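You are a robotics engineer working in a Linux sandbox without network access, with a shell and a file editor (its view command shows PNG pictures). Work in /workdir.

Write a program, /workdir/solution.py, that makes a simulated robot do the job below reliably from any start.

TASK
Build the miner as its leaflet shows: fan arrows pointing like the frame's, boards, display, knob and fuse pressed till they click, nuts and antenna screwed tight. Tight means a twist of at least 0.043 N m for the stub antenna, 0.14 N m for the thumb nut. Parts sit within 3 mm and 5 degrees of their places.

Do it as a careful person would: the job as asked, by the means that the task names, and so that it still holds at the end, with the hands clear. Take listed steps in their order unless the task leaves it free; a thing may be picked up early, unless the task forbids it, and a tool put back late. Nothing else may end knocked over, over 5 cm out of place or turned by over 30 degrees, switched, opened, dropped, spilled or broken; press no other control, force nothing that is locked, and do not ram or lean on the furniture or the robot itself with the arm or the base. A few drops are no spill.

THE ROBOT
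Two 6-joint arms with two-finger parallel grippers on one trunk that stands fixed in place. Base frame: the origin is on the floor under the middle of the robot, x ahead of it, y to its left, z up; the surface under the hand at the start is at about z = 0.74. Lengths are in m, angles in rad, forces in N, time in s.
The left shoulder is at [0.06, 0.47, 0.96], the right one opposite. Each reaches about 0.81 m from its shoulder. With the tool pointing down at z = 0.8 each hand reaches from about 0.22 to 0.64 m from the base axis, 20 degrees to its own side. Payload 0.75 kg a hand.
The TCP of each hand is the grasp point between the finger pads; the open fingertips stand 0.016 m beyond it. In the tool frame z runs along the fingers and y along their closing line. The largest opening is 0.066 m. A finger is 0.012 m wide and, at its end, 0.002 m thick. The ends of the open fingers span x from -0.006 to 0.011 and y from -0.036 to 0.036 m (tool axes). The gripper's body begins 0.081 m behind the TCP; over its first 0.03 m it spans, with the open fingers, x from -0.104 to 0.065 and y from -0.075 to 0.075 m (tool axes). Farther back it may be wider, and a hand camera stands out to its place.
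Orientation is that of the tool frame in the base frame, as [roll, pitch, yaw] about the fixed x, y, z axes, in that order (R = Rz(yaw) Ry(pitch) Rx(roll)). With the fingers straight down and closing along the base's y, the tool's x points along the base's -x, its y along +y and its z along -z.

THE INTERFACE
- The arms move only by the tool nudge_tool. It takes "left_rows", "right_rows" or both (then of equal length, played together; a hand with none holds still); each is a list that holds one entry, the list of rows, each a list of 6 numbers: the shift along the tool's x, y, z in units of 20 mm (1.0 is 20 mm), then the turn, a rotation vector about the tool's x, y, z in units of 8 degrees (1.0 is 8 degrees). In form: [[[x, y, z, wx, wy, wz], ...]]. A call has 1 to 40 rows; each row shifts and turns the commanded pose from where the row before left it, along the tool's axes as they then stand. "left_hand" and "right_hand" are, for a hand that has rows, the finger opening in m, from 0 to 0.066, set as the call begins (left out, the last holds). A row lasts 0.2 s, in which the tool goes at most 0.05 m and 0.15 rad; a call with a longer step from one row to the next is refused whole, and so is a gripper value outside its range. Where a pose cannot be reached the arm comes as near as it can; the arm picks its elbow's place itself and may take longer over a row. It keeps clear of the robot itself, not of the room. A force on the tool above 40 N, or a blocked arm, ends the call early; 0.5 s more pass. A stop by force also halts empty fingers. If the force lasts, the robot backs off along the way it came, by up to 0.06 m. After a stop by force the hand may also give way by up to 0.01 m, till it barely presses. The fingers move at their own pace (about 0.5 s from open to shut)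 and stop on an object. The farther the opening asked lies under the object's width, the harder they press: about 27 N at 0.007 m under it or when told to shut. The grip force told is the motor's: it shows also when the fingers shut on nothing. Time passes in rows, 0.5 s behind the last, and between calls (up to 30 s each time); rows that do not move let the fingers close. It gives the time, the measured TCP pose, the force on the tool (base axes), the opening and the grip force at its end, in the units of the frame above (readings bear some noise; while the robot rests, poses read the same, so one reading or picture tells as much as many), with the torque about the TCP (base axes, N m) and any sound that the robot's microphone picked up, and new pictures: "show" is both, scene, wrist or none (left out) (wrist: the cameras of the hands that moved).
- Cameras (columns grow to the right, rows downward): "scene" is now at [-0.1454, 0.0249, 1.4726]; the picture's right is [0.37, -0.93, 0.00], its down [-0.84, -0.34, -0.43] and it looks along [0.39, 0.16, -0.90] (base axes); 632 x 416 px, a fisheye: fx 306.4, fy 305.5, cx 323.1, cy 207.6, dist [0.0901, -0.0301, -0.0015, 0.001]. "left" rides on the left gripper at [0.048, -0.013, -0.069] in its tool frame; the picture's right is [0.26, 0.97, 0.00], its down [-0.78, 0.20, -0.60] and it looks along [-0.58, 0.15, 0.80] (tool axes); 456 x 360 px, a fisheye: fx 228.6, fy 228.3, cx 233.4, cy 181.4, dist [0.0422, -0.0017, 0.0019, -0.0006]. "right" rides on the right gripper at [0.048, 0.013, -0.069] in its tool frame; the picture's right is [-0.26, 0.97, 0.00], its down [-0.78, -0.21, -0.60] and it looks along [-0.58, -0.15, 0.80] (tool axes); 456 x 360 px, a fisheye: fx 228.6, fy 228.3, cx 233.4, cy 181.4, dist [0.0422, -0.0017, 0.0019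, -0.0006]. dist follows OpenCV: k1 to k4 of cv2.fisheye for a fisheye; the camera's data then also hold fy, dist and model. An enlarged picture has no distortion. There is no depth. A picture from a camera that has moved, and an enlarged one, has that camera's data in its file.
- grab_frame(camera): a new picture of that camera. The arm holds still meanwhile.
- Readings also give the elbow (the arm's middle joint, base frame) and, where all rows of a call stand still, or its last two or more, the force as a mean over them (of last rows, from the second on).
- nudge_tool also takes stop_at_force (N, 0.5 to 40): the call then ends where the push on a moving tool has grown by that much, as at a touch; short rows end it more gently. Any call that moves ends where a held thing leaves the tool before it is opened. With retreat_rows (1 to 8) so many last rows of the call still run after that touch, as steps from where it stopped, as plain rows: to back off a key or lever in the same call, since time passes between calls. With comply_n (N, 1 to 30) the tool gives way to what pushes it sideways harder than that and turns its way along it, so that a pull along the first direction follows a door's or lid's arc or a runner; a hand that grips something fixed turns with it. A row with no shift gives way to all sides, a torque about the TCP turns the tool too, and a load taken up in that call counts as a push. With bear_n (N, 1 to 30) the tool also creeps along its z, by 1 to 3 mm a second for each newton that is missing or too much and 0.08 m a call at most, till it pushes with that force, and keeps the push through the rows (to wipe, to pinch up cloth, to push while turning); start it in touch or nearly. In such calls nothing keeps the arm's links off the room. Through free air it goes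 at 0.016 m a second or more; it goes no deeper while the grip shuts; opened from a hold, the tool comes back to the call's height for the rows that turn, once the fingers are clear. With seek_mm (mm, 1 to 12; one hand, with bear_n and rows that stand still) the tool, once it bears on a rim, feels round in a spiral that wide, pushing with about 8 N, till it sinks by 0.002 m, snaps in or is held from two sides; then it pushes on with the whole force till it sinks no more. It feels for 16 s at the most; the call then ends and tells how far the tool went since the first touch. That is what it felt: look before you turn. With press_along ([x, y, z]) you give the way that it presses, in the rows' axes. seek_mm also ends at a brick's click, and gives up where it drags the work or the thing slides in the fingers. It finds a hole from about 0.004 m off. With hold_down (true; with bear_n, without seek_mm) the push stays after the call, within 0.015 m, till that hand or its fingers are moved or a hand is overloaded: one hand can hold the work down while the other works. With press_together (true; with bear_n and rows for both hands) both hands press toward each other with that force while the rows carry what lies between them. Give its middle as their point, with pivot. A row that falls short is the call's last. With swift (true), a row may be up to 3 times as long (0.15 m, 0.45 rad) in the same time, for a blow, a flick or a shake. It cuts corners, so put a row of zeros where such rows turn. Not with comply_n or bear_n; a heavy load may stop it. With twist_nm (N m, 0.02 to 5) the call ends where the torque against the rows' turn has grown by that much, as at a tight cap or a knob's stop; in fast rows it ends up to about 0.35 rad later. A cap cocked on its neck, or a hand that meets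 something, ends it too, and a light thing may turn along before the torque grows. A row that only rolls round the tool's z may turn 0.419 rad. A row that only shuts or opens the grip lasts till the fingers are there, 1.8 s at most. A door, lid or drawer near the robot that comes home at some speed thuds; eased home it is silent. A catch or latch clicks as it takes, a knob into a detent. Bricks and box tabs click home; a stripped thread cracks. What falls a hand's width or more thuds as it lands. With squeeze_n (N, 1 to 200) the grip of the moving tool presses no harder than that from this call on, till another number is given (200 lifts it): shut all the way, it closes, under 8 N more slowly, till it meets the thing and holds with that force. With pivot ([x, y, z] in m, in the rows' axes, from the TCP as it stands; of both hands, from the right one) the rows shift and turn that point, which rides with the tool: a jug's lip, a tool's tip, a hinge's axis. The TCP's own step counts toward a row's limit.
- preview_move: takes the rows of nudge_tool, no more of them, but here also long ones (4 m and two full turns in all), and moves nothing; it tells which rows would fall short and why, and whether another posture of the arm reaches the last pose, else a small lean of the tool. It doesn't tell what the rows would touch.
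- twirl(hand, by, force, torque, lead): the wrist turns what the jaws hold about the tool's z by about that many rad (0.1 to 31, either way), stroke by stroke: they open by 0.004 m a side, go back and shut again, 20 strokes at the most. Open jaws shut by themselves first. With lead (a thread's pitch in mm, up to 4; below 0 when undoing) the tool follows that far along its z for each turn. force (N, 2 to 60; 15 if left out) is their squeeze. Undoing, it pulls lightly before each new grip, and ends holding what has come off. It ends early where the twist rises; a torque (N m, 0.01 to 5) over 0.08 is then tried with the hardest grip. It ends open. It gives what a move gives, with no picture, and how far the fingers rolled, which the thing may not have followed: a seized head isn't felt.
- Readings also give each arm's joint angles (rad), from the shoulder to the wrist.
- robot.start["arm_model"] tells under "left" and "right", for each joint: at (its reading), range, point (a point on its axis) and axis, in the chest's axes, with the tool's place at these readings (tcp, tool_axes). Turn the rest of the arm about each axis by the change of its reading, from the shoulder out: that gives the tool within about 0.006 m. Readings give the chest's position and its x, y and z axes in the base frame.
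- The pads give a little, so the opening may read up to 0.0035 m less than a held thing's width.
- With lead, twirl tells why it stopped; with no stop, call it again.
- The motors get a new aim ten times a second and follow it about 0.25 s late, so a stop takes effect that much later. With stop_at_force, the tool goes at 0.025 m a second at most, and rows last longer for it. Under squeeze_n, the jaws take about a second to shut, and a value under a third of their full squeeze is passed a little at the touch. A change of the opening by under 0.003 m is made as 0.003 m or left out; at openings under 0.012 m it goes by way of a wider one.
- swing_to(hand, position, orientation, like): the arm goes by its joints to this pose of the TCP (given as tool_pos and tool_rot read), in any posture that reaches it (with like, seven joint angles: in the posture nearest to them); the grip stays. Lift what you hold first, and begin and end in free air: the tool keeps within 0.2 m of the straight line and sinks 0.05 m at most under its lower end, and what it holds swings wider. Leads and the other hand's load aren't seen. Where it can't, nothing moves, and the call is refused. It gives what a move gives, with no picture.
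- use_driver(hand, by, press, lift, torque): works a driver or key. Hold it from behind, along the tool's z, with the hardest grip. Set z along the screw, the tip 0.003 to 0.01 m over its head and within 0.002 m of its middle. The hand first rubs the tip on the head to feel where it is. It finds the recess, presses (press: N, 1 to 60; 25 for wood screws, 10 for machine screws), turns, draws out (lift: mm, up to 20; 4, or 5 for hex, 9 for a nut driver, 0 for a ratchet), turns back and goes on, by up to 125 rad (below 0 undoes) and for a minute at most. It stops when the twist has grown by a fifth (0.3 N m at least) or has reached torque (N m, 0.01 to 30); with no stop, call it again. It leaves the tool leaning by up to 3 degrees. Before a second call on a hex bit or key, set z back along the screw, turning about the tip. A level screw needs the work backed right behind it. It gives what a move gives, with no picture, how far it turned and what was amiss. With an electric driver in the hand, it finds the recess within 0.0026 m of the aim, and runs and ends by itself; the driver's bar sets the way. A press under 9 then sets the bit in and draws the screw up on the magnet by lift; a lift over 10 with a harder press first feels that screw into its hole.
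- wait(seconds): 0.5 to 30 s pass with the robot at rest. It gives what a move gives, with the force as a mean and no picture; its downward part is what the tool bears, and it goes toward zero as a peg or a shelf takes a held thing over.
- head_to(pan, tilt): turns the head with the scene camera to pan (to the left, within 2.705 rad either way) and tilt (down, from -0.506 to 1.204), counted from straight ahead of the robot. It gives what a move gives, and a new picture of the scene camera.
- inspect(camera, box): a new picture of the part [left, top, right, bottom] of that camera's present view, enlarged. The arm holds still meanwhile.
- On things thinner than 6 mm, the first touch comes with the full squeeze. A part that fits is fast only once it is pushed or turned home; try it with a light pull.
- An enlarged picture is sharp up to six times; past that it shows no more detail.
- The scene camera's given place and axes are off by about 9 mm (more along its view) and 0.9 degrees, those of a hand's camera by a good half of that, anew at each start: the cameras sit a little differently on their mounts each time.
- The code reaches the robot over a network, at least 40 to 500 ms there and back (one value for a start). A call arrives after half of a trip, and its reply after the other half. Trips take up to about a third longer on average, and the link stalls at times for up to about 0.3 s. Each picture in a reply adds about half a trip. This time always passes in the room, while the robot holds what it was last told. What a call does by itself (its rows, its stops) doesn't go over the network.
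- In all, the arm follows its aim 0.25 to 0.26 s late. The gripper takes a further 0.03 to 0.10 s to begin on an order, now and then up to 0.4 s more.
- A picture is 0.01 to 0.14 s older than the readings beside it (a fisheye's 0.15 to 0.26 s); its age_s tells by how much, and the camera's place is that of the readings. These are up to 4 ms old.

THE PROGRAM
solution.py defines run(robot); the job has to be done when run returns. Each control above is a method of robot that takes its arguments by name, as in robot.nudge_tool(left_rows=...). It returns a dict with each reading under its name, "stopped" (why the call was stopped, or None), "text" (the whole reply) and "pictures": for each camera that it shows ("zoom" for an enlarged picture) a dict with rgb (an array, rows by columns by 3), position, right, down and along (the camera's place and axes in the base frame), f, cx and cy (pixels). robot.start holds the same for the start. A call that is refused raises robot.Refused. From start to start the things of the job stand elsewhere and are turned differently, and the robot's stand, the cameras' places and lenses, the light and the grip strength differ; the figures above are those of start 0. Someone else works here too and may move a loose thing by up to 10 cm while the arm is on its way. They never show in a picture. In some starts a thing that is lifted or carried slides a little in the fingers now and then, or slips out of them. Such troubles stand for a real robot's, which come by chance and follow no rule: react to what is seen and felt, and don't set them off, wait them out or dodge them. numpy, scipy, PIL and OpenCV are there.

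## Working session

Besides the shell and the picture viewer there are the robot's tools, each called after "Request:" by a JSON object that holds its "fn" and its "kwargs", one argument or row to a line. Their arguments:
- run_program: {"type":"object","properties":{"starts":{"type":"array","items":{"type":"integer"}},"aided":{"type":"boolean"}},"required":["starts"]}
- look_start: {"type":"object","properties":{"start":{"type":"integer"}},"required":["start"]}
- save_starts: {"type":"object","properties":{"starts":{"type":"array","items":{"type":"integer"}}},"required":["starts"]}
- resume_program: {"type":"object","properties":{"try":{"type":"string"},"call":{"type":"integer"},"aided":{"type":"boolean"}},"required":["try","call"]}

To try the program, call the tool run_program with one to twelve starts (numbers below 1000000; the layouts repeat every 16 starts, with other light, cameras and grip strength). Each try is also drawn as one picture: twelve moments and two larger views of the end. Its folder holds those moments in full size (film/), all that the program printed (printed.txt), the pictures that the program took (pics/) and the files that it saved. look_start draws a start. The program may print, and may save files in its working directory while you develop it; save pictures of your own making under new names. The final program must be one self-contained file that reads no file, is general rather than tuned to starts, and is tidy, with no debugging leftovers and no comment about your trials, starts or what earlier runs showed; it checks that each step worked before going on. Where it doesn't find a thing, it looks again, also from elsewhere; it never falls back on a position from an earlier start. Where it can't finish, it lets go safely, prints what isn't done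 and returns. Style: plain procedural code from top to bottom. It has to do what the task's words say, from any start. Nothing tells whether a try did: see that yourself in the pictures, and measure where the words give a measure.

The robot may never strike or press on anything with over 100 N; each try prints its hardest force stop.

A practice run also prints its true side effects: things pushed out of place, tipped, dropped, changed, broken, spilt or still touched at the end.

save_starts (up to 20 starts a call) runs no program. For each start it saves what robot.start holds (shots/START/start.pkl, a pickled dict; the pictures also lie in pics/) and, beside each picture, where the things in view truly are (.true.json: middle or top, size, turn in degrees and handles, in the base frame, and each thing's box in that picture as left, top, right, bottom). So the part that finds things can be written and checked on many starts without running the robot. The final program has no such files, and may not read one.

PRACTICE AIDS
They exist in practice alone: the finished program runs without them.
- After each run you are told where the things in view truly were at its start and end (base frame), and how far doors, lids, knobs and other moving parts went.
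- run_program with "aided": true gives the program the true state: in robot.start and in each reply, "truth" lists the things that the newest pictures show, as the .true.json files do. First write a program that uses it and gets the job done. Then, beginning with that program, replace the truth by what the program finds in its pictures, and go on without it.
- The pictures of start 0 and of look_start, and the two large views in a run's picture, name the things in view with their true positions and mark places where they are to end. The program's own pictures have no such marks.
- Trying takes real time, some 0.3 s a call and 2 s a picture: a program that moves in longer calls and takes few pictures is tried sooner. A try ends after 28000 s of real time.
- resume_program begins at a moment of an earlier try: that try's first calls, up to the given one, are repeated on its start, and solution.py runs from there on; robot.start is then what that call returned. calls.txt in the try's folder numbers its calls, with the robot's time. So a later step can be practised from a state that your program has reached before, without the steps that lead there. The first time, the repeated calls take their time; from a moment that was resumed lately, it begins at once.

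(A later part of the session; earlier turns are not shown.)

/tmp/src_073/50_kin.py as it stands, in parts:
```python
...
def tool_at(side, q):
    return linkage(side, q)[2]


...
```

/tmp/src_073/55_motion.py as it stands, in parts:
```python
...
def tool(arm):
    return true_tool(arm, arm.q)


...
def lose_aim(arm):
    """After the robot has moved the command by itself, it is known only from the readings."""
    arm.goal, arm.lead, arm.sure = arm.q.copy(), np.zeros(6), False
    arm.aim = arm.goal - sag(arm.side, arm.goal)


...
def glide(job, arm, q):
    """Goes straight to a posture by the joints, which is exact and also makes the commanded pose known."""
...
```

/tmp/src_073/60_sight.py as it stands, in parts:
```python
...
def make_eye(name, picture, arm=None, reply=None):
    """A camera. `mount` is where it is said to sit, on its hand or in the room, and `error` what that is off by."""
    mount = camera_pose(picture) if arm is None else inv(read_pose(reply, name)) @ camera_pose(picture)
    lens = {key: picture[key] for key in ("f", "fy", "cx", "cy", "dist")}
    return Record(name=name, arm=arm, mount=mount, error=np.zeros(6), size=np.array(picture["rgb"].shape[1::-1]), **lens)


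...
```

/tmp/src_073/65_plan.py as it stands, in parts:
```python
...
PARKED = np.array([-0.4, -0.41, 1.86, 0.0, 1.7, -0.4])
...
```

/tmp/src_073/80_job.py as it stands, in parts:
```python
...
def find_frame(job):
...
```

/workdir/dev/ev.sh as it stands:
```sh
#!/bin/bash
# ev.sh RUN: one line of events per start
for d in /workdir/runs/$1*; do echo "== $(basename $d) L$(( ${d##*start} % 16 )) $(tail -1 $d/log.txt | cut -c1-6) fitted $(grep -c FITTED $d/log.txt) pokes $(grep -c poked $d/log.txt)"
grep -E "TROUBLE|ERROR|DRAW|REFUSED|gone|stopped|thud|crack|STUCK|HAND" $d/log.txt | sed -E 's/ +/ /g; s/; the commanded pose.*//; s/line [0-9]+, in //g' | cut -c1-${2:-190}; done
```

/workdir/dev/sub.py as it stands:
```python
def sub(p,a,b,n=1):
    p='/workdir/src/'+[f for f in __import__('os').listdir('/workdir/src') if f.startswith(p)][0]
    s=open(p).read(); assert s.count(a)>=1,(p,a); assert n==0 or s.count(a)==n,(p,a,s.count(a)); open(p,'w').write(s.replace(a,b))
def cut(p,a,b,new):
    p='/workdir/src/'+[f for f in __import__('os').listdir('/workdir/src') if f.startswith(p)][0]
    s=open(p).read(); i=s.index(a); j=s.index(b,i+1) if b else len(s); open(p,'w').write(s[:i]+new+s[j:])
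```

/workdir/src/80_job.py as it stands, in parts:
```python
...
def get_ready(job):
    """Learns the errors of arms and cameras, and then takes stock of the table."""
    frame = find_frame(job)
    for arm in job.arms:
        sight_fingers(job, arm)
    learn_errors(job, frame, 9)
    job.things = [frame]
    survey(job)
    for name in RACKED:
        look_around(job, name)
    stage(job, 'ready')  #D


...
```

Request:
{"fn": "run_program", "kwargs": {
  "starts": [112,114,121,123,124,126]
}}

```text
start 112: the program ran to its end; ended at 2 s after 1 calls; force stops 0; side effects: none; picture: runs/073_start112/film.png
truly, at the start (base frame, m): miner frame middle [0.415, 0.1, 0.786], turned -90.0 degrees; case fan middle [0.554, 0.406, 0.77], turned -65.0 degrees; case fan middle [0.279, 0.442, 0.77], turned -6.0 degrees; fan guard middle [0.402, 0.287, 0.78], turned -96.0 degrees; fan guard middle [0.43, 0.285, 0.78], turned -96.0 degrees; copper bus bar middle [0.508, -0.003, 0.744], turned 111.0 degrees; copper bus bar middle [0.516, 0.052, 0.744], turned -116.0 degrees; side panel middle [0.457, 0.282, 0.784], turned -96.0 degrees; side panel middle [0.485, 0.279, 0.784], turned -96.0 degrees; top deck middle [0.47, -0.131, 0.766], turned -95.0 degrees; hash board middle [0.213, 0.251, 0.78], turned -103.0 degrees; hash board middle [0.248, 0.243, 0.78], turned -103.0 degrees; hash board middle [0.283, 0.235, 0.78], turned -103.0 degrees; thumb nut middle [0.458, -0.375, 0.746], turned -81.0 degrees; thumb nut middle [0.565, -0.134, 0.746], turned 134.0 degrees; control board middle [0.36, -0.132, 0.748], turned 22.0 degrees
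truly, at the end (base frame, m): miner frame middle [0.415, 0.1, 0.786], turned -90.0 degrees; case fan middle [0.554, 0.406, 0.77], turned -65.0 degrees; case fan middle [0.279, 0.442, 0.77], turned -6.0 degrees; fan guard middle [0.402, 0.287, 0.78], turned -96.0 degrees; fan guard middle [0.43, 0.285, 0.78], turned -96.0 degrees; copper bus bar middle [0.508, -0.003, 0.744], turned 111.0 degrees; copper bus bar middle [0.516, 0.052, 0.744], turned -116.0 degrees; side panel middle [0.457, 0.282, 0.784], turned -96.0 degrees; side panel middle [0.485, 0.279, 0.784], turned -96.0 degrees; top deck middle [0.47, -0.131, 0.766], turned -95.0 degrees; hash board middle [0.213, 0.251, 0.78], turned -103.0 degrees; hash board middle [0.248, 0.243, 0.78], turned -103.0 degrees; hash board middle [0.283, 0.235, 0.78], turned -103.0 degrees; thumb nut middle [0.458, -0.375, 0.746], turned -81.0 degrees; thumb nut middle [0.565, -0.134, 0.746], turned 134.0 degrees; control board middle [0.36, -0.132, 0.748], turned 22.0 degrees
AttributeError: 'types.SimpleNamespace' object has no attribute 'base'

start 114: the program ran to its end; ended at 3 s after 1 calls; force stops 0; side effects: none; picture: runs/073_start114/film.png
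truly, at the start (base frame, m): miner frame middle [0.406, -0.043, 0.786], turned -93.0 degrees; case fan middle [0.476, 0.355, 0.77], turned -148.0 degrees; case fan middle [0.592, 0.243, 0.77], turned 85.0 degrees; fan guard middle [0.377, 0.181, 0.78], turned -77.0 degrees; fan guard middle [0.404, 0.187, 0.78], turned -77.0 degrees; copper bus bar middle [0.293, -0.101, 0.744], turned 2.0 degrees; copper bus bar middle [0.305, -0.517, 0.744], turned -58.0 degrees; side panel middle [0.432, 0.193, 0.784], turned -77.0 degrees; side panel middle [0.459, 0.199, 0.784], turned -77.0 degrees; top deck middle [0.536, -0.345, 0.761], turned 19.0 degrees; hash board middle [0.223, 0.143, 0.78], turned -77.0 degrees; hash board middle [0.258, 0.151, 0.78], turned -77.0 degrees; hash board middle [0.293, 0.159, 0.78], turned -77.0 degrees; thumb nut middle [0.387, -0.235, 0.746], turned 87.0 degrees; control board middle [0.362, -0.253, 0.757], turned -178.0 degrees; display module middle [0.46, -0.174, 0.744], turned 111.0 degrees
truly, at the end (base frame, m): miner frame middle [0.406, -0.043, 0.786], turned -93.0 degrees; case fan middle [0.476, 0.355, 0.77], turned -148.0 degrees; case fan middle [0.592, 0.243, 0.77], turned 85.0 degrees; fan guard middle [0.377, 0.181, 0.78], turned -77.0 degrees; fan guard middle [0.404, 0.187, 0.78], turned -77.0 degrees; copper bus bar middle [0.293, -0.101, 0.744], turned 2.0 degrees; copper bus bar middle [0.305, -0.517, 0.744], turned -58.0 degrees; side panel middle [0.432, 0.193, 0.784], turned -77.0 degrees; side panel middle [0.459, 0.199, 0.784], turned -77.0 degrees; top deck middle [0.536, -0.345, 0.761], turned 19.0 degrees; hash board middle [0.223, 0.143, 0.78], turned -77.0 degrees; hash board middle [0.258, 0.151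, 0.78], turned -77.0 degrees; hash board middle [0.293, 0.159, 0.78], turned -77.0 degrees; thumb nut middle [0.387, -0.235, 0.746], turned 87.0 degrees; control board middle [0.362, -0.253, 0.757], turned -178.0 degrees; display module middle [0.46, -0.174, 0.744], turned 111.0 degrees
AttributeError: 'types.SimpleNamespace' object has no attribute 'base'

start 121: the program ran to its end; ended at 2 s after 1 calls; force stops 0; side effects: none; picture: runs/073_start121/film.png
truly, at the start (base frame, m): miner frame middle [0.426, 0.095, 0.786], turned 21.0 degrees; case fan middle [0.573, 0.47, 0.77], turned 173.0 degrees; case fan middle [0.443, 0.467, 0.77], turned 115.0 degrees; fan guard middle [0.415, 0.343, 0.78], turned -99.0 degrees; fan guard middle [0.443, 0.339, 0.78], turned -99.0 degrees; copper bus bar middle [0.377, -0.199, 0.744], turned -160.0 degrees; side panel middle [0.47, 0.335, 0.784], turned -99.0 degrees; side panel middle [0.498, 0.331, 0.784], turned -99.0 degrees; top deck middle [0.409, -0.065, 0.764], turned 17.0 degrees; hash board middle [0.253, 0.303, 0.78], turned -58.0 degrees; hash board middle [0.283, 0.322, 0.78], turned -58.0 degrees; hash board middle [0.314, 0.342, 0.78], turned -58.0 degrees; thumb nut middle [0.409, -0.388, 0.746], turned -98.0 degrees; thumb nut middle [0.662, -0.222, 0.746], turned -156.0 degrees; control board middle [0.609, -0.245, 0.748], turned 29.0 degrees; display module middle [0.533, -0.409, 0.744], turned -78.0 degrees
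truly, at the end (base frame, m): miner frame middle [0.426, 0.095, 0.786], turned 21.0 degrees; case fan middle [0.573, 0.47, 0.77], turned 173.0 degrees; case fan middle [0.443, 0.467, 0.77], turned 115.0 degrees; fan guard middle [0.415, 0.343, 0.78], turned -99.0 degrees; fan guard middle [0.443, 0.339, 0.78], turned -99.0 degrees; copper bus bar middle [0.377, -0.199, 0.744], turned -160.0 degrees; side panel middle [0.47, 0.335, 0.784], turned -99.0 degrees; side panel middle [0.498, 0.331, 0.784], turned -99.0 degrees; top deck middle [0.409, -0.065, 0.764], turned 17.0 degrees; hash board middle [0.253, 0.303, 0.78], turned -58.0 degrees; hash board middle [0.283, 0.322, 0.78], turned -58.0 degrees; hash board middle [0.314, 0.342, 0.78], turned -58.0 degrees; thumb nut middle [0.409, -0.388, 0.746], turned -98.0 degrees; thumb nut middle [0.662, -0.222, 0.746], turned -156.0 degrees; control board middle [0.609, -0.245, 0.748], turned 29.0 degrees; display module middle [0.533, -0.409, 0.744], turned -78.0 degrees
AttributeError: 'types.SimpleNamespace' object has no attribute 'base'

start 123: the program ran to its end; ended at 2 s after 1 calls; force stops 0; side effects: none; picture: runs/073_start123/film.png
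truly, at the start (base frame, m): miner frame middle [0.415, -0.05, 0.786], turned -90.0 degrees; case fan middle [0.381, 0.318, 0.77], turned 86.0 degrees; case fan middle [0.668, 0.258, 0.77], turned 77.0 degrees; fan guard middle [0.453, 0.163, 0.78], turned -114.0 degrees; fan guard middle [0.478, 0.152, 0.78], turned -114.0 degrees; copper bus bar middle [0.41, -0.292, 0.744], turned 93.0 degrees; copper bus bar middle [0.276, -0.155, 0.744], turned 26.0 degrees; side panel middle [0.504, 0.14, 0.784], turned -114.0 degrees; side panel middle [0.529, 0.129, 0.784], turned -114.0 degrees; top deck middle [0.525, -0.048, 0.754], turned -90.0 degrees; hash board middle [0.233, 0.142, 0.78], turned -77.0 degrees; hash board middle [0.268, 0.15, 0.78], turned -77.0 degrees; hash board middle [0.303, 0.158, 0.78], turned -77.0 degrees; thumb nut middle [0.553, -0.165, 0.746], turned -52.0 degrees; thumb nut middle [0.296, -0.077, 0.746], turned 12.0 degrees; control board middle [0.516, -0.34, 0.758], turned -144.0 degrees
truly, at the end (base frame, m): miner frame middle [0.415, -0.05, 0.786], turned -90.0 degrees; case fan middle [0.381, 0.318, 0.77], turned 86.0 degrees; case fan middle [0.668, 0.258, 0.77], turned 77.0 degrees; fan guard middle [0.453, 0.163, 0.78], turned -114.0 degrees; fan guard middle [0.478, 0.152, 0.78], turned -114.0 degrees; copper bus bar middle [0.41, -0.292, 0.744], turned 93.0 degrees; copper bus bar middle [0.276, -0.155, 0.744], turned 26.0 degrees; side panel middle [0.504, 0.14, 0.784], turned -114.0 degrees; side panel middle [0.529, 0.129, 0.784], turned -114.0 degrees; top deck middle [0.525, -0.048, 0.754], turned -90.0 degrees; hash board middle [0.233, 0.142, 0.78], turned -77.0 degrees; hash board middle [0.268, 0.15, 0.78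], turned -77.0 degrees; hash board middle [0.303, 0.158, 0.78], turned -77.0 degrees; thumb nut middle [0.553, -0.165, 0.746], turned -52.0 degrees; thumb nut middle [0.296, -0.077, 0.746], turned 12.0 degrees; control board middle [0.516, -0.34, 0.758], turned -144.0 degrees
AttributeError: 'types.SimpleNamespace' object has no attribute 'base'

start 124: the program ran to its end; ended at 2 s after 1 calls; force stops 0; side effects: none; picture: runs/073_start124/film.png
truly, at the start (base frame, m): miner frame middle [0.533, 0.154, 0.786], turned 178.0 degrees; case fan middle [0.367, 0.487, 0.77], turned 79.0 degrees; case fan middle [0.473, 0.401, 0.77], turned -98.0 degrees; fan guard middle [0.487, 0.285, 0.78], turned -90.0 degrees; fan guard middle [0.515, 0.285, 0.78], turned -90.0 degrees; copper bus bar middle [0.55, 0.016, 0.744], turned -123.0 degrees; copper bus bar middle [0.452, -0.25, 0.744], turned 61.0 degrees; side panel middle [0.543, 0.285, 0.784], turned -90.0 degrees; side panel middle [0.571, 0.285, 0.784], turned -90.0 degrees; top deck middle [0.477, -0.047, 0.758], turned -151.0 degrees; hash board middle [0.265, 0.138, 0.78], turned -102.0 degrees; hash board middle [0.3, 0.131, 0.78], turned -102.0 degrees; hash board middle [0.335, 0.123, 0.78], turned -102.0 degrees; thumb nut middle [0.421, 0.087, 0.746], turned -90.0 degrees; thumb nut middle [0.449, -0.351, 0.746], turned -104.0 degrees; control board middle [0.561, -0.173, 0.751], turned -175.0 degrees
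truly, at the end (base frame, m): miner frame middle [0.533, 0.154, 0.786], turned 178.0 degrees; case fan middle [0.367, 0.487, 0.77], turned 79.0 degrees; case fan middle [0.473, 0.401, 0.77], turned -98.0 degrees; fan guard middle [0.487, 0.285, 0.78], turned -90.0 degrees; fan guard middle [0.515, 0.285, 0.78], turned -90.0 degrees; copper bus bar middle [0.55, 0.016, 0.744], turned -123.0 degrees; copper bus bar middle [0.452, -0.25, 0.744], turned 61.0 degrees; side panel middle [0.543, 0.285, 0.784], turned -90.0 degrees; side panel middle [0.571, 0.285, 0.784], turned -90.0 degrees; top deck middle [0.477, -0.047, 0.758], turned -151.0 degrees; hash board middle [0.265, 0.138, 0.78], turned -102.0 degrees; hash board middle [0.3, 0.131, 0.78], turned -102.0 degrees; hash board middle [0.335, 0.123, 0.78], turned -102.0 degrees; thumb nut middle [0.421, 0.087, 0.746], turned -90.0 degrees; thumb nut middle [0.449, -0.351, 0.746], turned -104.0 degrees; control board middle [0.561, -0.173, 0.751], turned -175.0 degrees
AttributeError: 'types.SimpleNamespace' object has no attribute 'base'

start 126: the program ran to its end; ended at 2 s after 1 calls; force stops 0; side effects: none; picture: runs/073_start126/film.png
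truly, at the start (base frame, m): miner frame middle [0.415, -0.1, 0.786], turned -90.0 degrees; case fan middle [0.396, 0.284, 0.77], turned 166.0 degrees; case fan middle [0.53, 0.304, 0.77], turned -47.0 degrees; fan guard middle [0.455, 0.129, 0.78], turned -82.0 degrees; fan guard middle [0.483, 0.133, 0.78], turned -82.0 degrees; copper bus bar middle [0.284, -0.057, 0.744], turned 91.0 degrees; copper bus bar middle [0.537, -0.106, 0.744], turned -17.0 degrees; side panel middle [0.511, 0.136, 0.784], turned -82.0 degrees; side panel middle [0.539, 0.14, 0.784], turned -82.0 degrees; top deck middle [0.424, -0.573, 0.754], turned -5.0 degrees; hash board middle [0.258, 0.107, 0.78], turned -61.0 degrees; hash board middle [0.29, 0.125, 0.78], turned -61.0 degrees; hash board middle [0.321, 0.142, 0.78], turned -61.0 degrees; thumb nut middle [0.349, -0.244, 0.746], turned -41.0 degrees; thumb nut middle [0.418, -0.374, 0.746], turned 48.0 degrees; control board middle [0.594, -0.377, 0.748], turned 123.0 degrees
truly, at the end (base frame, m): miner frame middle [0.415, -0.1, 0.786], turned -90.0 degrees; case fan middle [0.396, 0.284, 0.77], turned 166.0 degrees; case fan middle [0.53, 0.304, 0.77], turned -47.0 degrees; fan guard middle [0.455, 0.129, 0.78], turned -82.0 degrees; fan guard middle [0.483, 0.133, 0.78], turned -82.0 degrees; copper bus bar middle [0.284, -0.057, 0.744], turned 91.0 degrees; copper bus bar middle [0.537, -0.106, 0.744], turned -17.0 degrees; side panel middle [0.511, 0.136, 0.784], turned -82.0 degrees; side panel middle [0.539, 0.14, 0.784], turned -82.0 degrees; top deck middle [0.424, -0.573, 0.754], turned -5.0 degrees; hash board middle [0.258, 0.107, 0.78], turned -61.0 degrees; hash board middle [0.29, 0.125, 0.78], turned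 -61.0 degrees; hash board middle [0.321, 0.142, 0.78], turned -61.0 degrees; thumb nut middle [0.349, -0.244, 0.746], turned -41.0 degrees; thumb nut middle [0.418, -0.374, 0.746], turned 48.0 degrees; control board middle [0.594, -0.377, 0.748], turned 123.0 degrees
AttributeError: 'types.SimpleNamespace' object has no attribute 'base'
```

```bash
cd /workdir && cat runs/073_start112/log.txt | cut -c1-400; cat src/70_start.py src/50_kin.py; cat dev/lint.py | head -40
```

```text
[   1] ERROR line 638, in true_tool < line 762, in tool < line 830, in check_move < line 847, in glide < line 1718, in new_job < line 2777, in run < line 2849, in run :: AttributeError: 'types.SimpleNamespace' object has no attribute 'base'
# ---------------------------------------------------------------- getting ready

def new_job(robot):
    job = Record(robot=robot, things=[], scenery=[], lost=[], sightings=[], clicks=0, doubt=4, surveyed=False)
    job.arms = [Record(name=name, side=side, held=None, grasp=0, failed=Counter(), bias=np.zeros(6))
                for name, side in (("left", 1), ("right", -1))]
    take_readings(job, robot.start)
    for arm in job.arms:
        arm.eye = make_eye(arm.name, robot.start["pictures"][arm.name], arm, robot.start)
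    for arm in sorted(job.arms, key=lambda a: -a.side * tool_at(a.side, a.q)[1, 3]):
        lose_aim(arm)
        glide(job, arm, PARKED)
    job.head = make_eye("scene", call(job, "head_to", pan=0.0, tilt=0.9)["pictures"]["scene"])
    job.eyes = [arm.eye for arm in job.arms] + [job.head]
    set_calibration(job, np.zeros(42))
    return job


def sight_fingers(job, arm):
    """Finds how the hand's camera sits by looking at the fingers."""
    for opening in (66, 36):
        set_fingers(job, arm, opening)
        m, T = model(finger_solids(arm.opening)), tool(arm)
        shot = shoot(job, arm.eye, apply(T, np.array([[0, -44, 0], [0, 44, 0]]) * MM))
        tries = [fit(m, moved(T, np.r_[shift * T[:3, 2], 0, 0, 0]), spread(7, 1.2), shot, 16) for shift in (0, -6 * MM, 6 * MM)]
        found = max(tries, key=lambda f: f.score)
        log(arm.name, 'fingers', mmdeg(gap(pose(), inv(T) @ found.T)), [round(f.score, 2) for f in tries]); show('fing', shot, [(m, found.T)])  #D
        if found.score > 0.3:
            record_sighting(job, shot, found, None)
    set_fingers(job, arm, 66, rows=1)


def sight_frame(job, eye, slack):
    """Takes a picture of the frame and keeps the fit for the calibration. Gives its pose in the camera's axes, or None."""
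    T = landmark(job, job.mark)
    shot = shoot(job, eye, apply(T, FRAME.outline), slack / 2)
    if shot is None:
        return None
    turns = (0, -3 * DEG, 3 * DEG) if slack > 12 else (0,)
    found = max((fit(FRAME, T @ at(R=rz(a)), spread(slack / 2, slack / 8), shot, slack, veils=hands(job)) for a in turns),
                key=lambda f: f.score)
    log(eye.name, 'frame', mmdeg(gap(T, found.T)), round(found.score, 2), found.count); show('frame', shot, [(FRAME, found.T)])  #D
    if found.score < 0.45 or found.count < 200:
        return None
    record_sighting(job, shot, found, job.mark)
    r = calibrate(job)
    log('   misfit', r[-1].round(1), r.max().round(1))  #D
    return inv(shot.T) @ found.T


def learn_arm(job, arm, count):
    """Looks at the frame from postures that differ as much as they can. Tells whether it was seen from most of them."""
    postures, _ = viewpoints(arm, landmark(job, job.mark)[:3, 3] + 0.04 * UP, (0.22, 0.28, 0.35))
    postures = postures[:: len(postures) // 300 + 1]
    postures = postures[arm_room(job, arm, postures) > 28 * MM]
    weights = np.array([2, 2, 1.5, 1.5, 1.5, 1])
    chosen = [postures[norm((postures - np.median(postures, axis=0)) * weights).argmin()]]
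    while len(chosen) < count:
        chosen.append(postures[np.min([norm((postures - q) * weights) for q in chosen], axis=0).argmax()])
    known, sightings = sum(s.eye is arm.eye and s.mark is not None for s in job.sightings), 0
    for q in chosen[:1] + sorted(chosen[1:], key=lambda q: q[5]):
        travel(job, arm, q, calm=True)
        sightings += sight_frame(job, arm.eye, (34, 20, 14, 8)[min(min(known, 1) + sightings, 3)]) is not None
    travel(job, arm, PARKED)
    return sightings >= count / 2


def learn_errors(job, frame, views):
    """Takes the frame, where it now stands, as a landmark for calibrating arms and cameras."""
    park(job)
    job.mark, earlier = add_landmark(job, frame.T), list(job.sightings)
    before = sight_frame(job, job.head, 12)
    after = sight_frame(job, job.head, 12) if before is not None and all(learn_arm(job, arm, views) for arm in job.arms) else None
    if after is None or norm(gap(before, after) / np.r_[2 * MM, 2 * MM, 12 * MM, [1.5 * DEG] * 3]) > 1.5:
        job.sightings = earlier
        calibrate(job)
        raise Trouble("the frame has not stayed where it was seen")
    frame.T = landmark(job, job.mark)
# ---------------------------------------------------------------- the arms' geometry

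SHOULDER = np.array([0.06, 0.47, 0.96])
UPPER_ARM = np.array([0.05955, 0.0, 0.3])
FOREARM, HAND = 0.3, 0.2
LOWEST_JOINTS = np.array([-1.9, -1.0, 0.42, -1.6, 0.25, -2.98])
HIGHEST_JOINTS = np.array([1.9, 1.19, 2.7, 1.6, 2.14, 2.98])
SAG = np.array([2.4, 1.7]) * DEG
PLAY = np.array([0.2, 0.7, 0.27, 0.2, 0.15, 0.25]) * DEG
LEAST_STROKE = np.array([0.45, 0.8, 0.6, 0.5, 0.5, 0.5]) * DEG
STROKE = 2.7
STIFFNESS = np.array([80, 215, 230, 60, 85, 20])
MOST_BIAS = np.r_[4 * MM, 4 * MM, 9 * MM, [1.5 * DEG] * 3]
FINGERTIPS = at(4, 0, 14.8)


def shoulder(side):
    return SHOULDER * (1, side, 1)


def linkage(side, q):
    """Elbow, wrist and tool pose for joint angles; `side` is 1 on the left and -1 on the right."""
    q = np.moveaxis(q, -1, 0)
    upper = rz(-side * q[0]) @ ry(q[1])
    fore = upper @ ry(q[2] - np.pi / 2)
    elbow = shoulder(side) + upper @ UPPER_ARM
    wrist = elbow + FOREARM * fore[..., 0]
    R = fore @ rx(-side * q[3]) @ ry(q[4]) @ rx(-side * q[5]) @ ry(np.pi / 2)
    return elbow, wrist, pose(wrist + HAND * R[..., 2], R)


def tool_at(side, q):
    return linkage(side, q)[2]


def joints_for(side, T):
    """The joint angles for tool poses; the arm is stretched out toward those that lie too far."""
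    d = T[..., :3, 3] - HAND * T[..., :3, 2] - shoulder(side)
    upper, crook = norm(UPPER_ARM), np.arctan2(UPPER_ARM[0], UPPER_ARM[2])
    span = np.clip(norm(d), 0.05, upper + FOREARM - 1e-6)
    q0 = -side * np.arctan2(d[..., 1], d[..., 0])
    q1 = (np.arctan2(norm(d[..., :2]), d[..., 2]) - crook
          - np.arccos((upper ** 2 + span ** 2 - FOREARM ** 2) / (2 * upper * span)))
    q2 = np.pi + crook - np.arccos((upper ** 2 + FOREARM ** 2 - span ** 2) / (2 * upper * FOREARM))
    M = flipped(rz(-side * q0) @ ry(q1 + q2 - np.pi / 2)) @ T[..., :3, :3] @ ry(-np.pi / 2)
    return np.stack([q0, q1, q2, -side * np.arctan2(M[..., 1, 0], -M[..., 2, 0]), np.arccos(np.clip(M[..., 0, 0], -1, 1)),
                     -side * np.arctan2(M[..., 0, 1], M[..., 0, 2])], axis=-1)


def true_tool(arm, q):
    """Where the tool really is when the joints read q."""
    return arm.base @ tool_at(arm.side, q + arm.offsets)


def posture(arm, T):
    """What the joints have to read for the tool to really be at T."""
    return joints_for(arm.side, inv(arm.base) @ T) - arm.offsets


def leeway(arm, q):
    """How far a posture is from the nearest limit, in radians; below zero it is out of reach."""
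    both = np.minimum(q, q + arm.offsets), np.maximum(q, q + arm.offsets)
    return np.minimum(both[0] - LOWEST_JOINTS, HIGHEST_JOINTS - both[1]).min(-1)


def sag(side, q):
    """How far shoulder and elbow hang below their command."""
    elbow, wrist, T = linkage(side, q)
    load, hang = (wrist + T[..., :3, 3]) / 2, np.zeros(np.shape(q))
    hang[..., 1] = SAG[0] * norm((load - shoulder(side))[..., :2])
    hang[..., 2] = SAG[1] * norm((load - elbow)[..., :2])
    return hang


def pointing_down(yaw, lean=0.0):
    """The tool's axes with its x toward `yaw` and its fingers leaning toward its x."""
    return rz(yaw) @ rx(np.pi) @ ry(lean)


"""undefined and unused top-level names in solution.py"""
import ast,builtins,symtable,sys
src=open('/workdir/solution.py').read(); top=symtable.symtable(src,'s','exec')
defined={s.get_name() for s in top.get_symbols() if s.is_assigned() or s.is_imported() or s.is_namespace()}; used=set()
def walk(t):
    for s in t.get_symbols():
        if s.is_referenced() and (s.is_global() or t is top): used.add(s.get_name())
    for c in t.get_children(): walk(c)
walk(top)
print('undefined',sorted(used-defined-set(dir(builtins)))); print('unused',sorted(defined-used-{'run'}))
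```

```bash
cd /workdir && cat > /tmp/e1.py <<'EOF'
exec(open('/workdir/dev/sub.py').read())
sub('70','''        arm.eye = make_eye(arm.name, robot.start["pictures"][arm.name], arm, robot.start)
    for arm in sorted(job.arms, key=lambda a: -a.side * tool_at(a.side, a.q)[1, 3]):
        lose_aim(arm)
        glide(job, arm, PARKED)
''','''        arm.eye = make_eye(arm.name, robot.start["pictures"][arm.name], arm, robot.start)
        lose_aim(arm)
''')
sub('80','''    frame = find_frame(job)
    for arm in job.arms:
        sight_fingers''','''    for arm in sorted(job.arms, key=lambda a: -a.side * tool(a)[1, 3]):
        glide(job, arm, PARKED)
    frame = find_frame(job)
    for arm in job.arms:
        sight_fingers''')
EOF
python3 /tmp/e1.py && cat src/60_sight.py | sed -n 1,60p; python3 build.py && python3 dev/lint.py; python3 build.py "run = guarded(run)"
```

```text
# ---------------------------------------------------------------- taking pictures

def make_eye(name, picture, arm=None, reply=None):
    """A camera. `mount` is where it is said to sit, on its hand or in the room, and `error` what that is off by."""
    mount = camera_pose(picture) if arm is None else inv(read_pose(reply, name)) @ camera_pose(picture)
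    lens = {key: picture[key] for key in ("f", "fy", "cx", "cy", "dist")}
    return Record(name=name, arm=arm, mount=mount, error=np.zeros(6), size=np.array(picture["rgb"].shape[1::-1]), **lens)


def eye_pose(eye, q=None, mount=None):
    T = moved(eye.mount if mount is None else mount, eye.error)
    return T if eye.arm is None else true_tool(eye.arm, eye.arm.q if q is None else q) @ T


def wide_pixels(eye, T, points):
    c = apply(inv(T), points)
    off = norm(c[..., :2]) + 1e-9
    angle = np.arctan2(off, c[..., 2])
    bent = angle * (1 + sum(k * angle ** (2 * n + 2) for n, k in enumerate(eye.dist)))
    return (eye.cx, eye.cy) + c[..., :2] * (bent / off)[..., None] * (eye.f, eye.fy)


def shoot(job, eye, points, margin=10):
    """An enlarged picture of these points with `margin` millimetres round them, or None if they are out of view."""
    T = eye_pose(eye)
    uv = wide_pixels(eye, T, np.atleast_2d(points))
    half = np.ptp(uv, axis=0).max() / 2 + margin * MM * eye.f / norm(points - T[:3, 3]).mean()
    half = np.clip(half, eye.size[0] / 12, 0.4 * eye.size[1])
    centre = (uv.min(0) + uv.max(0)) / 2
    if (centre < 0).any() or (centre > eye.size).any():
        return None
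    centre = np.clip(centre, half, eye.size - half)
    area = np.round(np.r_[centre - half, centre + half]).astype(int).tolist()
    picture = call(job, "inspect", camera=eye.name, box=area)["pictures"]["zoom"]
    q = None if eye.arm is None else eye.arm.q.copy()
    mount = eye.mount if eye.arm is None else inv(tool_at(eye.arm.side, q)) @ camera_pose(picture)
    shot = make_shot(picture, eye_pose(eye, q, mount))
    shot.eye, shot.q, shot.mount = eye, q, mount
    return shot


def panorama(job):
    """The head's view of the whole table, put together from enlarged pictures."""
    cell = np.array([(x, y, 0) for x in (-0.15, 0.15) for y in (-0.17, 0.17)])
    tiles = [shoot(job, job.head, cell + (x, y, TABLE), 20) for y in (0.5, 0.17, -0.17, -0.5) for x in (0.68, 0.37)]
    f = np.median([tile.f for tile in tiles])
    low = np.min([-tile.centre * f / tile.f for tile in tiles], axis=0)
    size = (np.max([(tile.size - 1 - tile.centre) * f / tile.f for tile in tiles], axis=0) - low).astype(int)
    rgb = np.zeros((size[1], size[0], 3), np.uint8)
    for tile in tiles:
        warp = np.c_[np.eye(2) * f / tile.f, -tile.centre * f / tile.f - low]
        cv2.warpAffine(tile.rgb, warp, size.tolist(), rgb, cv2.INTER_LINEAR, cv2.BORDER_TRANSPARENT)
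    return make_shot(dict(rgb=rgb, f=f, cx=-low[0], cy=-low[1]), tiles[0].T)


def hands(job):
    """Both hands as (model, pose) pairs."""
    return [(hand_model(arm.side, round(arm.opening)), tool(arm)) for arm in job.arms]


undefined []
unused []
```

Request:
{"fn": "run_program", "kwargs": {
  "starts": [112,114,121,123,124,126]
}}

```text
start 112: the program ran to its end; ended at 2241 s after 1141 calls; force stops 0; side effects: none; picture: runs/074_start112/film.png
truly, at the start (base frame, m): miner frame middle [0.415, 0.1, 0.786], turned -90.0 degrees; case fan middle [0.554, 0.406, 0.77], turned -65.0 degrees; case fan middle [0.279, 0.442, 0.77], turned -6.0 degrees; fan guard middle [0.402, 0.287, 0.78], turned -96.0 degrees; fan guard middle [0.43, 0.285, 0.78], turned -96.0 degrees; copper bus bar middle [0.508, -0.003, 0.744], turned 111.0 degrees; copper bus bar middle [0.516, 0.052, 0.744], turned -116.0 degrees; side panel middle [0.457, 0.282, 0.784], turned -96.0 degrees; side panel middle [0.485, 0.279, 0.784], turned -96.0 degrees; top deck middle [0.47, -0.131, 0.766], turned -95.0 degrees; hash board middle [0.213, 0.251, 0.78], turned -103.0 degrees; hash board middle [0.248, 0.243, 0.78], turned -103.0 degrees; hash board middle [0.283, 0.235, 0.78], turned -103.0 degrees; thumb nut middle [0.458, -0.375, 0.746], turned -81.0 degrees; thumb nut middle [0.565, -0.134, 0.746], turned 134.0 degrees; control board middle [0.36, -0.132, 0.748], turned 22.0 degrees
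truly, at the end (base frame, m): miner frame middle [0.274, 0.042, 0.786], turned 91.0 degrees; case fan middle [0.273, 0.108, 0.784], turned 90.0 degrees; case fan middle [0.274, -0.024, 0.784], turned 90.0 degrees; fan guard middle [0.273, 0.123, 0.789], turned -179.0 degrees; fan guard middle [0.274, -0.039, 0.789], turned 1.0 degrees; copper bus bar middle [0.274, 0.012, 0.819], turned 91.0 degrees; copper bus bar middle [0.273, 0.072, 0.819], turned 91.0 degrees; side panel middle [0.234, 0.041, 0.785], turned 91.0 degrees; side panel middle [0.313, 0.042, 0.785], turned 91.0 degrees; top deck middle [0.273, 0.041, 0.838], turned 91.0 degrees; hash board middle [0.255, 0.042, 0.786], turned 91.0 degrees; hash board middle [0.299, 0.042, 0.786], turned 91.0 degrees; hash board middle [0.277, 0.042, 0.786], turned 90.0 degrees; thumb nut middle [0.312, -0.028, 0.833], turned -158.0 degrees; thumb nut middle [0.235, 0.111, 0.833], turned -69.0 degrees; control board middle [0.289, 0.035, 0.842], turned 90.0 degrees
The miner is built.

start 114: the program ran to its end; ended at 2373 s after 1165 calls; force stops 0; side effects: none; picture: runs/074_start114/film.png
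truly, at the start (base frame, m): miner frame middle [0.406, -0.043, 0.786], turned -93.0 degrees; case fan middle [0.476, 0.355, 0.77], turned -148.0 degrees; case fan middle [0.592, 0.243, 0.77], turned 85.0 degrees; fan guard middle [0.377, 0.181, 0.78], turned -77.0 degrees; fan guard middle [0.404, 0.187, 0.78], turned -77.0 degrees; copper bus bar middle [0.293, -0.101, 0.744], turned 2.0 degrees; copper bus bar middle [0.305, -0.517, 0.744], turned -58.0 degrees; side panel middle [0.432, 0.193, 0.784], turned -77.0 degrees; side panel middle [0.459, 0.199, 0.784], turned -77.0 degrees; top deck middle [0.536, -0.345, 0.761], turned 19.0 degrees; hash board middle [0.223, 0.143, 0.78], turned -77.0 degrees; hash board middle [0.258, 0.151, 0.78], turned -77.0 degrees; hash board middle [0.293, 0.159, 0.78], turned -77.0 degrees; thumb nut middle [0.387, -0.235, 0.746], turned 87.0 degrees; control board middle [0.362, -0.253, 0.757], turned -178.0 degrees; display module middle [0.46, -0.174, 0.744], turned 111.0 degrees
truly, at the end (base frame, m): miner frame middle [0.306, 0.021, 0.786], turned 14.0 degrees; case fan middle [0.37, 0.037, 0.784], turned 14.0 degrees; case fan middle [0.241, 0.005, 0.784], turned 14.0 degrees; fan guard middle [0.384, 0.041, 0.789], turned -76.0 degrees; fan guard middle [0.227, 0.001, 0.789], turned 104.0 degrees; copper bus bar middle [0.277, 0.014, 0.819], turned -166.0 degrees; side panel middle [0.296, 0.059, 0.785], turned 14.0 degrees; side panel middle [0.315, -0.017, 0.785], turned 14.0 degrees; top deck middle [0.306, 0.021, 0.838], turned 14.0 degrees; hash board middle [0.307, 0.018, 0.786], turned 14.0 degrees; hash board middle [0.301, 0.039, 0.786], turned 14.0 degrees; hash board middle [0.312, -0.004, 0.786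], turned 14.0 degrees; thumb nut middle [0.247, -0.032, 0.833], turned 77.0 degrees; control board middle [0.304, 0.004, 0.842], turned 14.0 degrees; display module middle [0.293, 0.002, 0.842], turned 13.0 degrees; speed knob middle [0.323, 0.011, 0.847], turned 65.0 degrees
The miner is built.

start 121: the program ran to its end; ended at 1978 s after 1108 calls; force stops 0; side effects: none; picture: runs/074_start121/film.png
truly, at the start (base frame, m): miner frame middle [0.426, 0.095, 0.786], turned 21.0 degrees; case fan middle [0.573, 0.47, 0.77], turned 173.0 degrees; case fan middle [0.443, 0.467, 0.77], turned 115.0 degrees; fan guard middle [0.415, 0.343, 0.78], turned -99.0 degrees; fan guard middle [0.443, 0.339, 0.78], turned -99.0 degrees; copper bus bar middle [0.377, -0.199, 0.744], turned -160.0 degrees; side panel middle [0.47, 0.335, 0.784], turned -99.0 degrees; side panel middle [0.498, 0.331, 0.784], turned -99.0 degrees; top deck middle [0.409, -0.065, 0.764], turned 17.0 degrees; hash board middle [0.253, 0.303, 0.78], turned -58.0 degrees; hash board middle [0.283, 0.322, 0.78], turned -58.0 degrees; hash board middle [0.314, 0.342, 0.78], turned -58.0 degrees; thumb nut middle [0.409, -0.388, 0.746], turned -98.0 degrees; thumb nut middle [0.662, -0.222, 0.746], turned -156.0 degrees; control board middle [0.609, -0.245, 0.748], turned 29.0 degrees; display module middle [0.533, -0.409, 0.744], turned -78.0 degrees
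truly, at the end (base frame, m): miner frame middle [0.314, 0.037, 0.786], turned 14.0 degrees; case fan middle [0.378, 0.054, 0.784], turned 14.0 degrees; case fan middle [0.249, 0.02, 0.784], turned 15.0 degrees; fan guard middle [0.392, 0.058, 0.789], turned 104.0 degrees; fan guard middle [0.236, 0.017, 0.789], turned 105.0 degrees; copper bus bar middle [0.285, 0.03, 0.819], turned -166.0 degrees; side panel middle [0.304, 0.075, 0.785], turned 14.0 degrees; side panel middle [0.324, -0.001, 0.785], turned 14.0 degrees; top deck middle [0.314, 0.037, 0.838], turned 14.0 degrees; hash board middle [0.315, 0.034, 0.786], turned 15.0 degrees; hash board middle [0.309, 0.055, 0.786], turned 14.0 degrees; hash board middle [0.32, 0.012, 0.786], turned 15.0 degrees; thumb nut middle [0.255, -0.017, 0.833], turned -156.0 degrees; thumb nut middle [0.372, 0.092, 0.833], turned -24.0 degrees; control board middle [0.312, 0.02, 0.842], turned 14.0 degrees; display module middle [0.302, 0.018, 0.843], turned 14.0 degrees
The miner is built.

start 123: the program ran to its end; ended at 2286 s after 1120 calls; force stops 0; side effects: none; picture: runs/074_start123/film.png
truly, at the start (base frame, m): miner frame middle [0.415, -0.05, 0.786], turned -90.0 degrees; case fan middle [0.381, 0.318, 0.77], turned 86.0 degrees; case fan middle [0.668, 0.258, 0.77], turned 77.0 degrees; fan guard middle [0.453, 0.163, 0.78], turned -114.0 degrees; fan guard middle [0.478, 0.152, 0.78], turned -114.0 degrees; copper bus bar middle [0.41, -0.292, 0.744], turned 93.0 degrees; copper bus bar middle [0.276, -0.155, 0.744], turned 26.0 degrees; side panel middle [0.504, 0.14, 0.784], turned -114.0 degrees; side panel middle [0.529, 0.129, 0.784], turned -114.0 degrees;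 top deck middle [0.525, -0.048, 0.754], turned -90.0 degrees; hash board middle [0.233, 0.142, 0.78], turned -77.0 degrees; hash board middle [0.268, 0.15, 0.78], turned -77.0 degrees; hash board middle [0.303, 0.158, 0.78], turned -77.0 degrees; thumb nut middle [0.553, -0.165, 0.746], turned -52.0 degrees; thumb nut middle [0.296, -0.077, 0.746], turned 12.0 degrees; control board middle [0.516, -0.34, 0.758], turned -144.0 degrees
truly, at the end (base frame, m): miner frame middle [0.293, -0.024, 0.786], turned -18.0 degrees; case fan middle [0.23, -0.005, 0.784], turned -18.0 degrees; case fan middle [0.357, -0.044, 0.784], turned -18.0 degrees; fan guard middle [0.216, 0.0, 0.789], turned 72.0 degrees; fan guard middle [0.37, -0.048, 0.789], turned -108.0 degrees; copper bus bar middle [0.264, -0.015, 0.819], turned -17.0 degrees; copper bus bar middle [0.321, -0.033, 0.819], turned 163.0 degrees; side panel middle [0.305, 0.013, 0.785], turned -18.0 degrees; side panel middle [0.281, -0.062, 0.785], turned -18.0 degrees; top deck middle [0.293, -0.025, 0.838], turned -18.0 degrees; hash board middle [0.292, -0.028, 0.786], turned -18.0 degrees; hash board middle [0.299, -0.007, 0.786], turned -18.0 degrees; hash board middle [0.285, -0.049, 0.786], turned -18.0 degrees; thumb nut middle [0.215, -0.039, 0.833], turned -3.0 degrees; control board middle [0.282, -0.038, 0.842], turned -18.0 degrees; display module middle [0.272, -0.035, 0.843], turned -17.0 degrees
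The miner is built.

start 124: the program ran to its end; ended at 3445 s after 1875 calls; force stops 0; side effects: mn stand tipped; picture: runs/074_start124/film.png
truly, at the start (base frame, m): miner frame middle [0.533, 0.154, 0.786], turned 178.0 degrees; case fan middle [0.367, 0.487, 0.77], turned 79.0 degrees; case fan middle [0.473, 0.401, 0.77], turned -98.0 degrees; fan guard middle [0.487, 0.285, 0.78], turned -90.0 degrees; fan guard middle [0.515, 0.285, 0.78], turned -90.0 degrees; copper bus bar middle [0.55, 0.016, 0.744], turned -123.0 degrees; copper bus bar middle [0.452, -0.25, 0.744], turned 61.0 degrees; side panel middle [0.543, 0.285, 0.784], turned -90.0 degrees; side panel middle [0.571, 0.285, 0.784], turned -90.0 degrees; top deck middle [0.477, -0.047, 0.758], turned -151.0 degrees; hash board middle [0.265, 0.138, 0.78], turned -102.0 degrees; hash board middle [0.3, 0.131, 0.78], turned -102.0 degrees; hash board middle [0.335, 0.123, 0.78], turned -102.0 degrees; thumb nut middle [0.421, 0.087, 0.746], turned -90.0 degrees; thumb nut middle [0.449, -0.351, 0.746], turned -104.0 degrees; control board middle [0.561, -0.173, 0.751], turned -175.0 degrees
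truly, at the end (base frame, m): miner frame middle [0.3, -0.018, 0.786], turned 1.0 degrees; case fan middle [0.233, -0.019, 0.784], turned 1.0 degrees; case fan middle [0.366, -0.017, 0.784], turned 1.0 degrees; fan guard middle [0.219, -0.019, 0.789], turned 91.0 degrees; fan guard middle [0.381, -0.016, 0.789], turned -89.0 degrees; copper bus bar middle [0.27, -0.018, 0.819], turned -180.0 degrees; copper bus bar middle [0.33, -0.017, 0.819], turned 0.0 degrees; side panel middle [0.299, 0.022, 0.785], turned 1.0 degrees; side panel middle [0.3, -0.057, 0.785], turned 1.0 degrees; top deck middle [0.3, -0.017, 0.838], turned 1.0 degrees; hash board middle [0.3, -0.021, 0.786], turned 1.0 degrees; hash board middle [0.3, 0.001, 0.786], turned 1.0 degrees; hash board middle [0.3, -0.043, 0.786], turned 1.0 degrees; thumb nut middle [0.23, -0.057, 0.833], turned 111.0 degrees; thumb nut middle [0.369, 0.022, 0.833], turned -165.0 degrees; control board middle [0.294, -0.034, 0.842], turned 1.0 degrees
Stopped: something is in the way of the right arm
Not fitted: fuse (1)

start 126: the program ran to its end; ended at 1841 s after 997 calls; force stops 0; side effects: none; picture: runs/074_start126/film.png
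truly, at the start (base frame, m): miner frame middle [0.415, -0.1, 0.786], turned -90.0 degrees; case fan middle [0.396, 0.284, 0.77], turned 166.0 degrees; case fan middle [0.53, 0.304, 0.77], turned -47.0 degrees; fan guard middle [0.455, 0.129, 0.78], turned -82.0 degrees; fan guard middle [0.483, 0.133, 0.78], turned -82.0 degrees; copper bus bar middle [0.284, -0.057, 0.744], turned 91.0 degrees; copper bus bar middle [0.537, -0.106, 0.744], turned -17.0 degrees; side panel middle [0.511, 0.136, 0.784], turned -82.0 degrees; side panel middle [0.539, 0.14, 0.784], turned -82.0 degrees; top deck middle [0.424, -0.573, 0.754], turned -5.0 degrees; hash board middle [0.258, 0.107, 0.78], turned -61.0 degrees; hash board middle [0.29, 0.125, 0.78], turned -61.0 degrees; hash board middle [0.321, 0.142, 0.78], turned -61.0 degrees; thumb nut middle [0.349, -0.244, 0.746], turned -41.0 degrees; thumb nut middle [0.418, -0.374, 0.746], turned 48.0 degrees; control board middle [0.594, -0.377, 0.748], turned 123.0 degrees
truly, at the end (base frame, m): miner frame middle [0.422, -0.179, 0.825], turned 87.0 degrees; case fan middle [0.424, -0.179, 0.758], turned 87.0 degrees; case fan middle [0.418, -0.179, 0.891], turned 87.0 degrees; fan guard middle [0.419, -0.18, 0.744], turned 96.0 degrees; fan guard middle [0.419, -0.179, 0.905], turned -84.0 degrees; copper bus bar middle [0.389, -0.182, 0.794], turned -67.0 degrees; copper bus bar middle [0.389, -0.182, 0.854], turned 113.0 degrees; side panel middle [0.419, -0.14, 0.825], turned 87.0 degrees; side panel middle [0.427, -0.218, 0.825], turned 88.0 degrees; top deck middle [0.37, -0.184, 0.825], turned -50.0 degrees; hash board middle [0.422, -0.183, 0.825], turned 92.0 degrees; hash board middle [0.419, -0.161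, 0.825], turned -83.0 degrees; hash board middle [0.424, -0.205, 0.825], turned 91.0 degrees; thumb nut middle [0.371, -0.146, 0.895], turned -84.0 degrees; thumb nut middle [0.379, -0.222, 0.755], turned -84.0 degrees; control board middle [0.594, -0.377, 0.748], turned 123.0 degrees
Stopped: no hand can take the thumb nut to its place
Not fitted: thumb nut (1), control board (1), display (1), knob (1), antenna (1), fuse (1)
```

```bash
cd /workdir && rm -rf /tmp/src_073 && cp -r src /tmp/src_074 && dev/ev.sh 074
```

```text
== 074_start112 L0 [1646] fitted 19 pokes 19
[ 178] DRAW board rack [8.31 0. 0. ] [62.39 63.18 62. 63.58 62. ]
== 074_start114 L2 [1828] fitted 19 pokes 25
== 074_start121 L9 [1575] fitted 19 pokes 20
== 074_start123 L11 [1645] fitted 19 pokes 19
[ 969] TROUBLE the thumb nut is not where it was
== 074_start124 L12 [2980] fitted 18 pokes 41
[1892] TROUBLE something is in the way of the right hand
[1917] gone holder 0.0
[1979] TROUBLE something is in the way of the right arm
[2331] TROUBLE something is in the way of the right arm
[2424] TROUBLE something is in the way of the right arm
[2844] TROUBLE the fuse does not go in
[2915] TROUBLE something is in the way of the right arm
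[2980] TROUBLE something is in the way of the right arm
[2980] STUCK something is in the way of the right arm
== 074_start126 L14 [1685] fitted 13 pokes 15
[1142] TROUBLE the thumb nut is not on its thread
[1267] HAND at [('left', array([0.27, 0.56, 1.1 ]), 65.6, None, None), ('right', array([ 0.38, -0.01, 0.85]), 18.4, None, None)]
[1267] call 876 swing_to stopped (right hand): the held thing left the tool
[1290] HAND at [('left', array([ 0.22, -0.04, 0.84]), 0.0, None, None), ('right', array([ 0.36, -0.02, 0.85]), 18.4, None, None)]
[1290] call 896 swing_to stopped (right hand): the held thing left the tool
[1302] TROUBLE the thumb nut is not on its thread
[1355] TROUBLE the deck is not where it was
[1430] HAND at [('left', array([0.27, 0.56, 1.1 ]), 65.6, None, None), ('right', array([ 0.28, -0.56, 1.09]), 18.2, 'thumb nut', array([ 0.35, -0.03, 0.83]))]
[1430] call 951 nudge_tool stopped in row 35 (right hand): the held thing left the tool
[1430] TROUBLE the thumb nut has slipped from the right hand
[1513] TROUBLE no hand can take the thumb nut to its place
[1534] gone thumb nut 0.23204132063770125
[1605] TROUBLE no hand can take the thumb nut to its place
[1625] gone thumb nut 0.23372289007890945
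[1685] TROUBLE no hand can take the thumb nut to its place
[1685] STUCK no hand can take the thumb nut to its place
```

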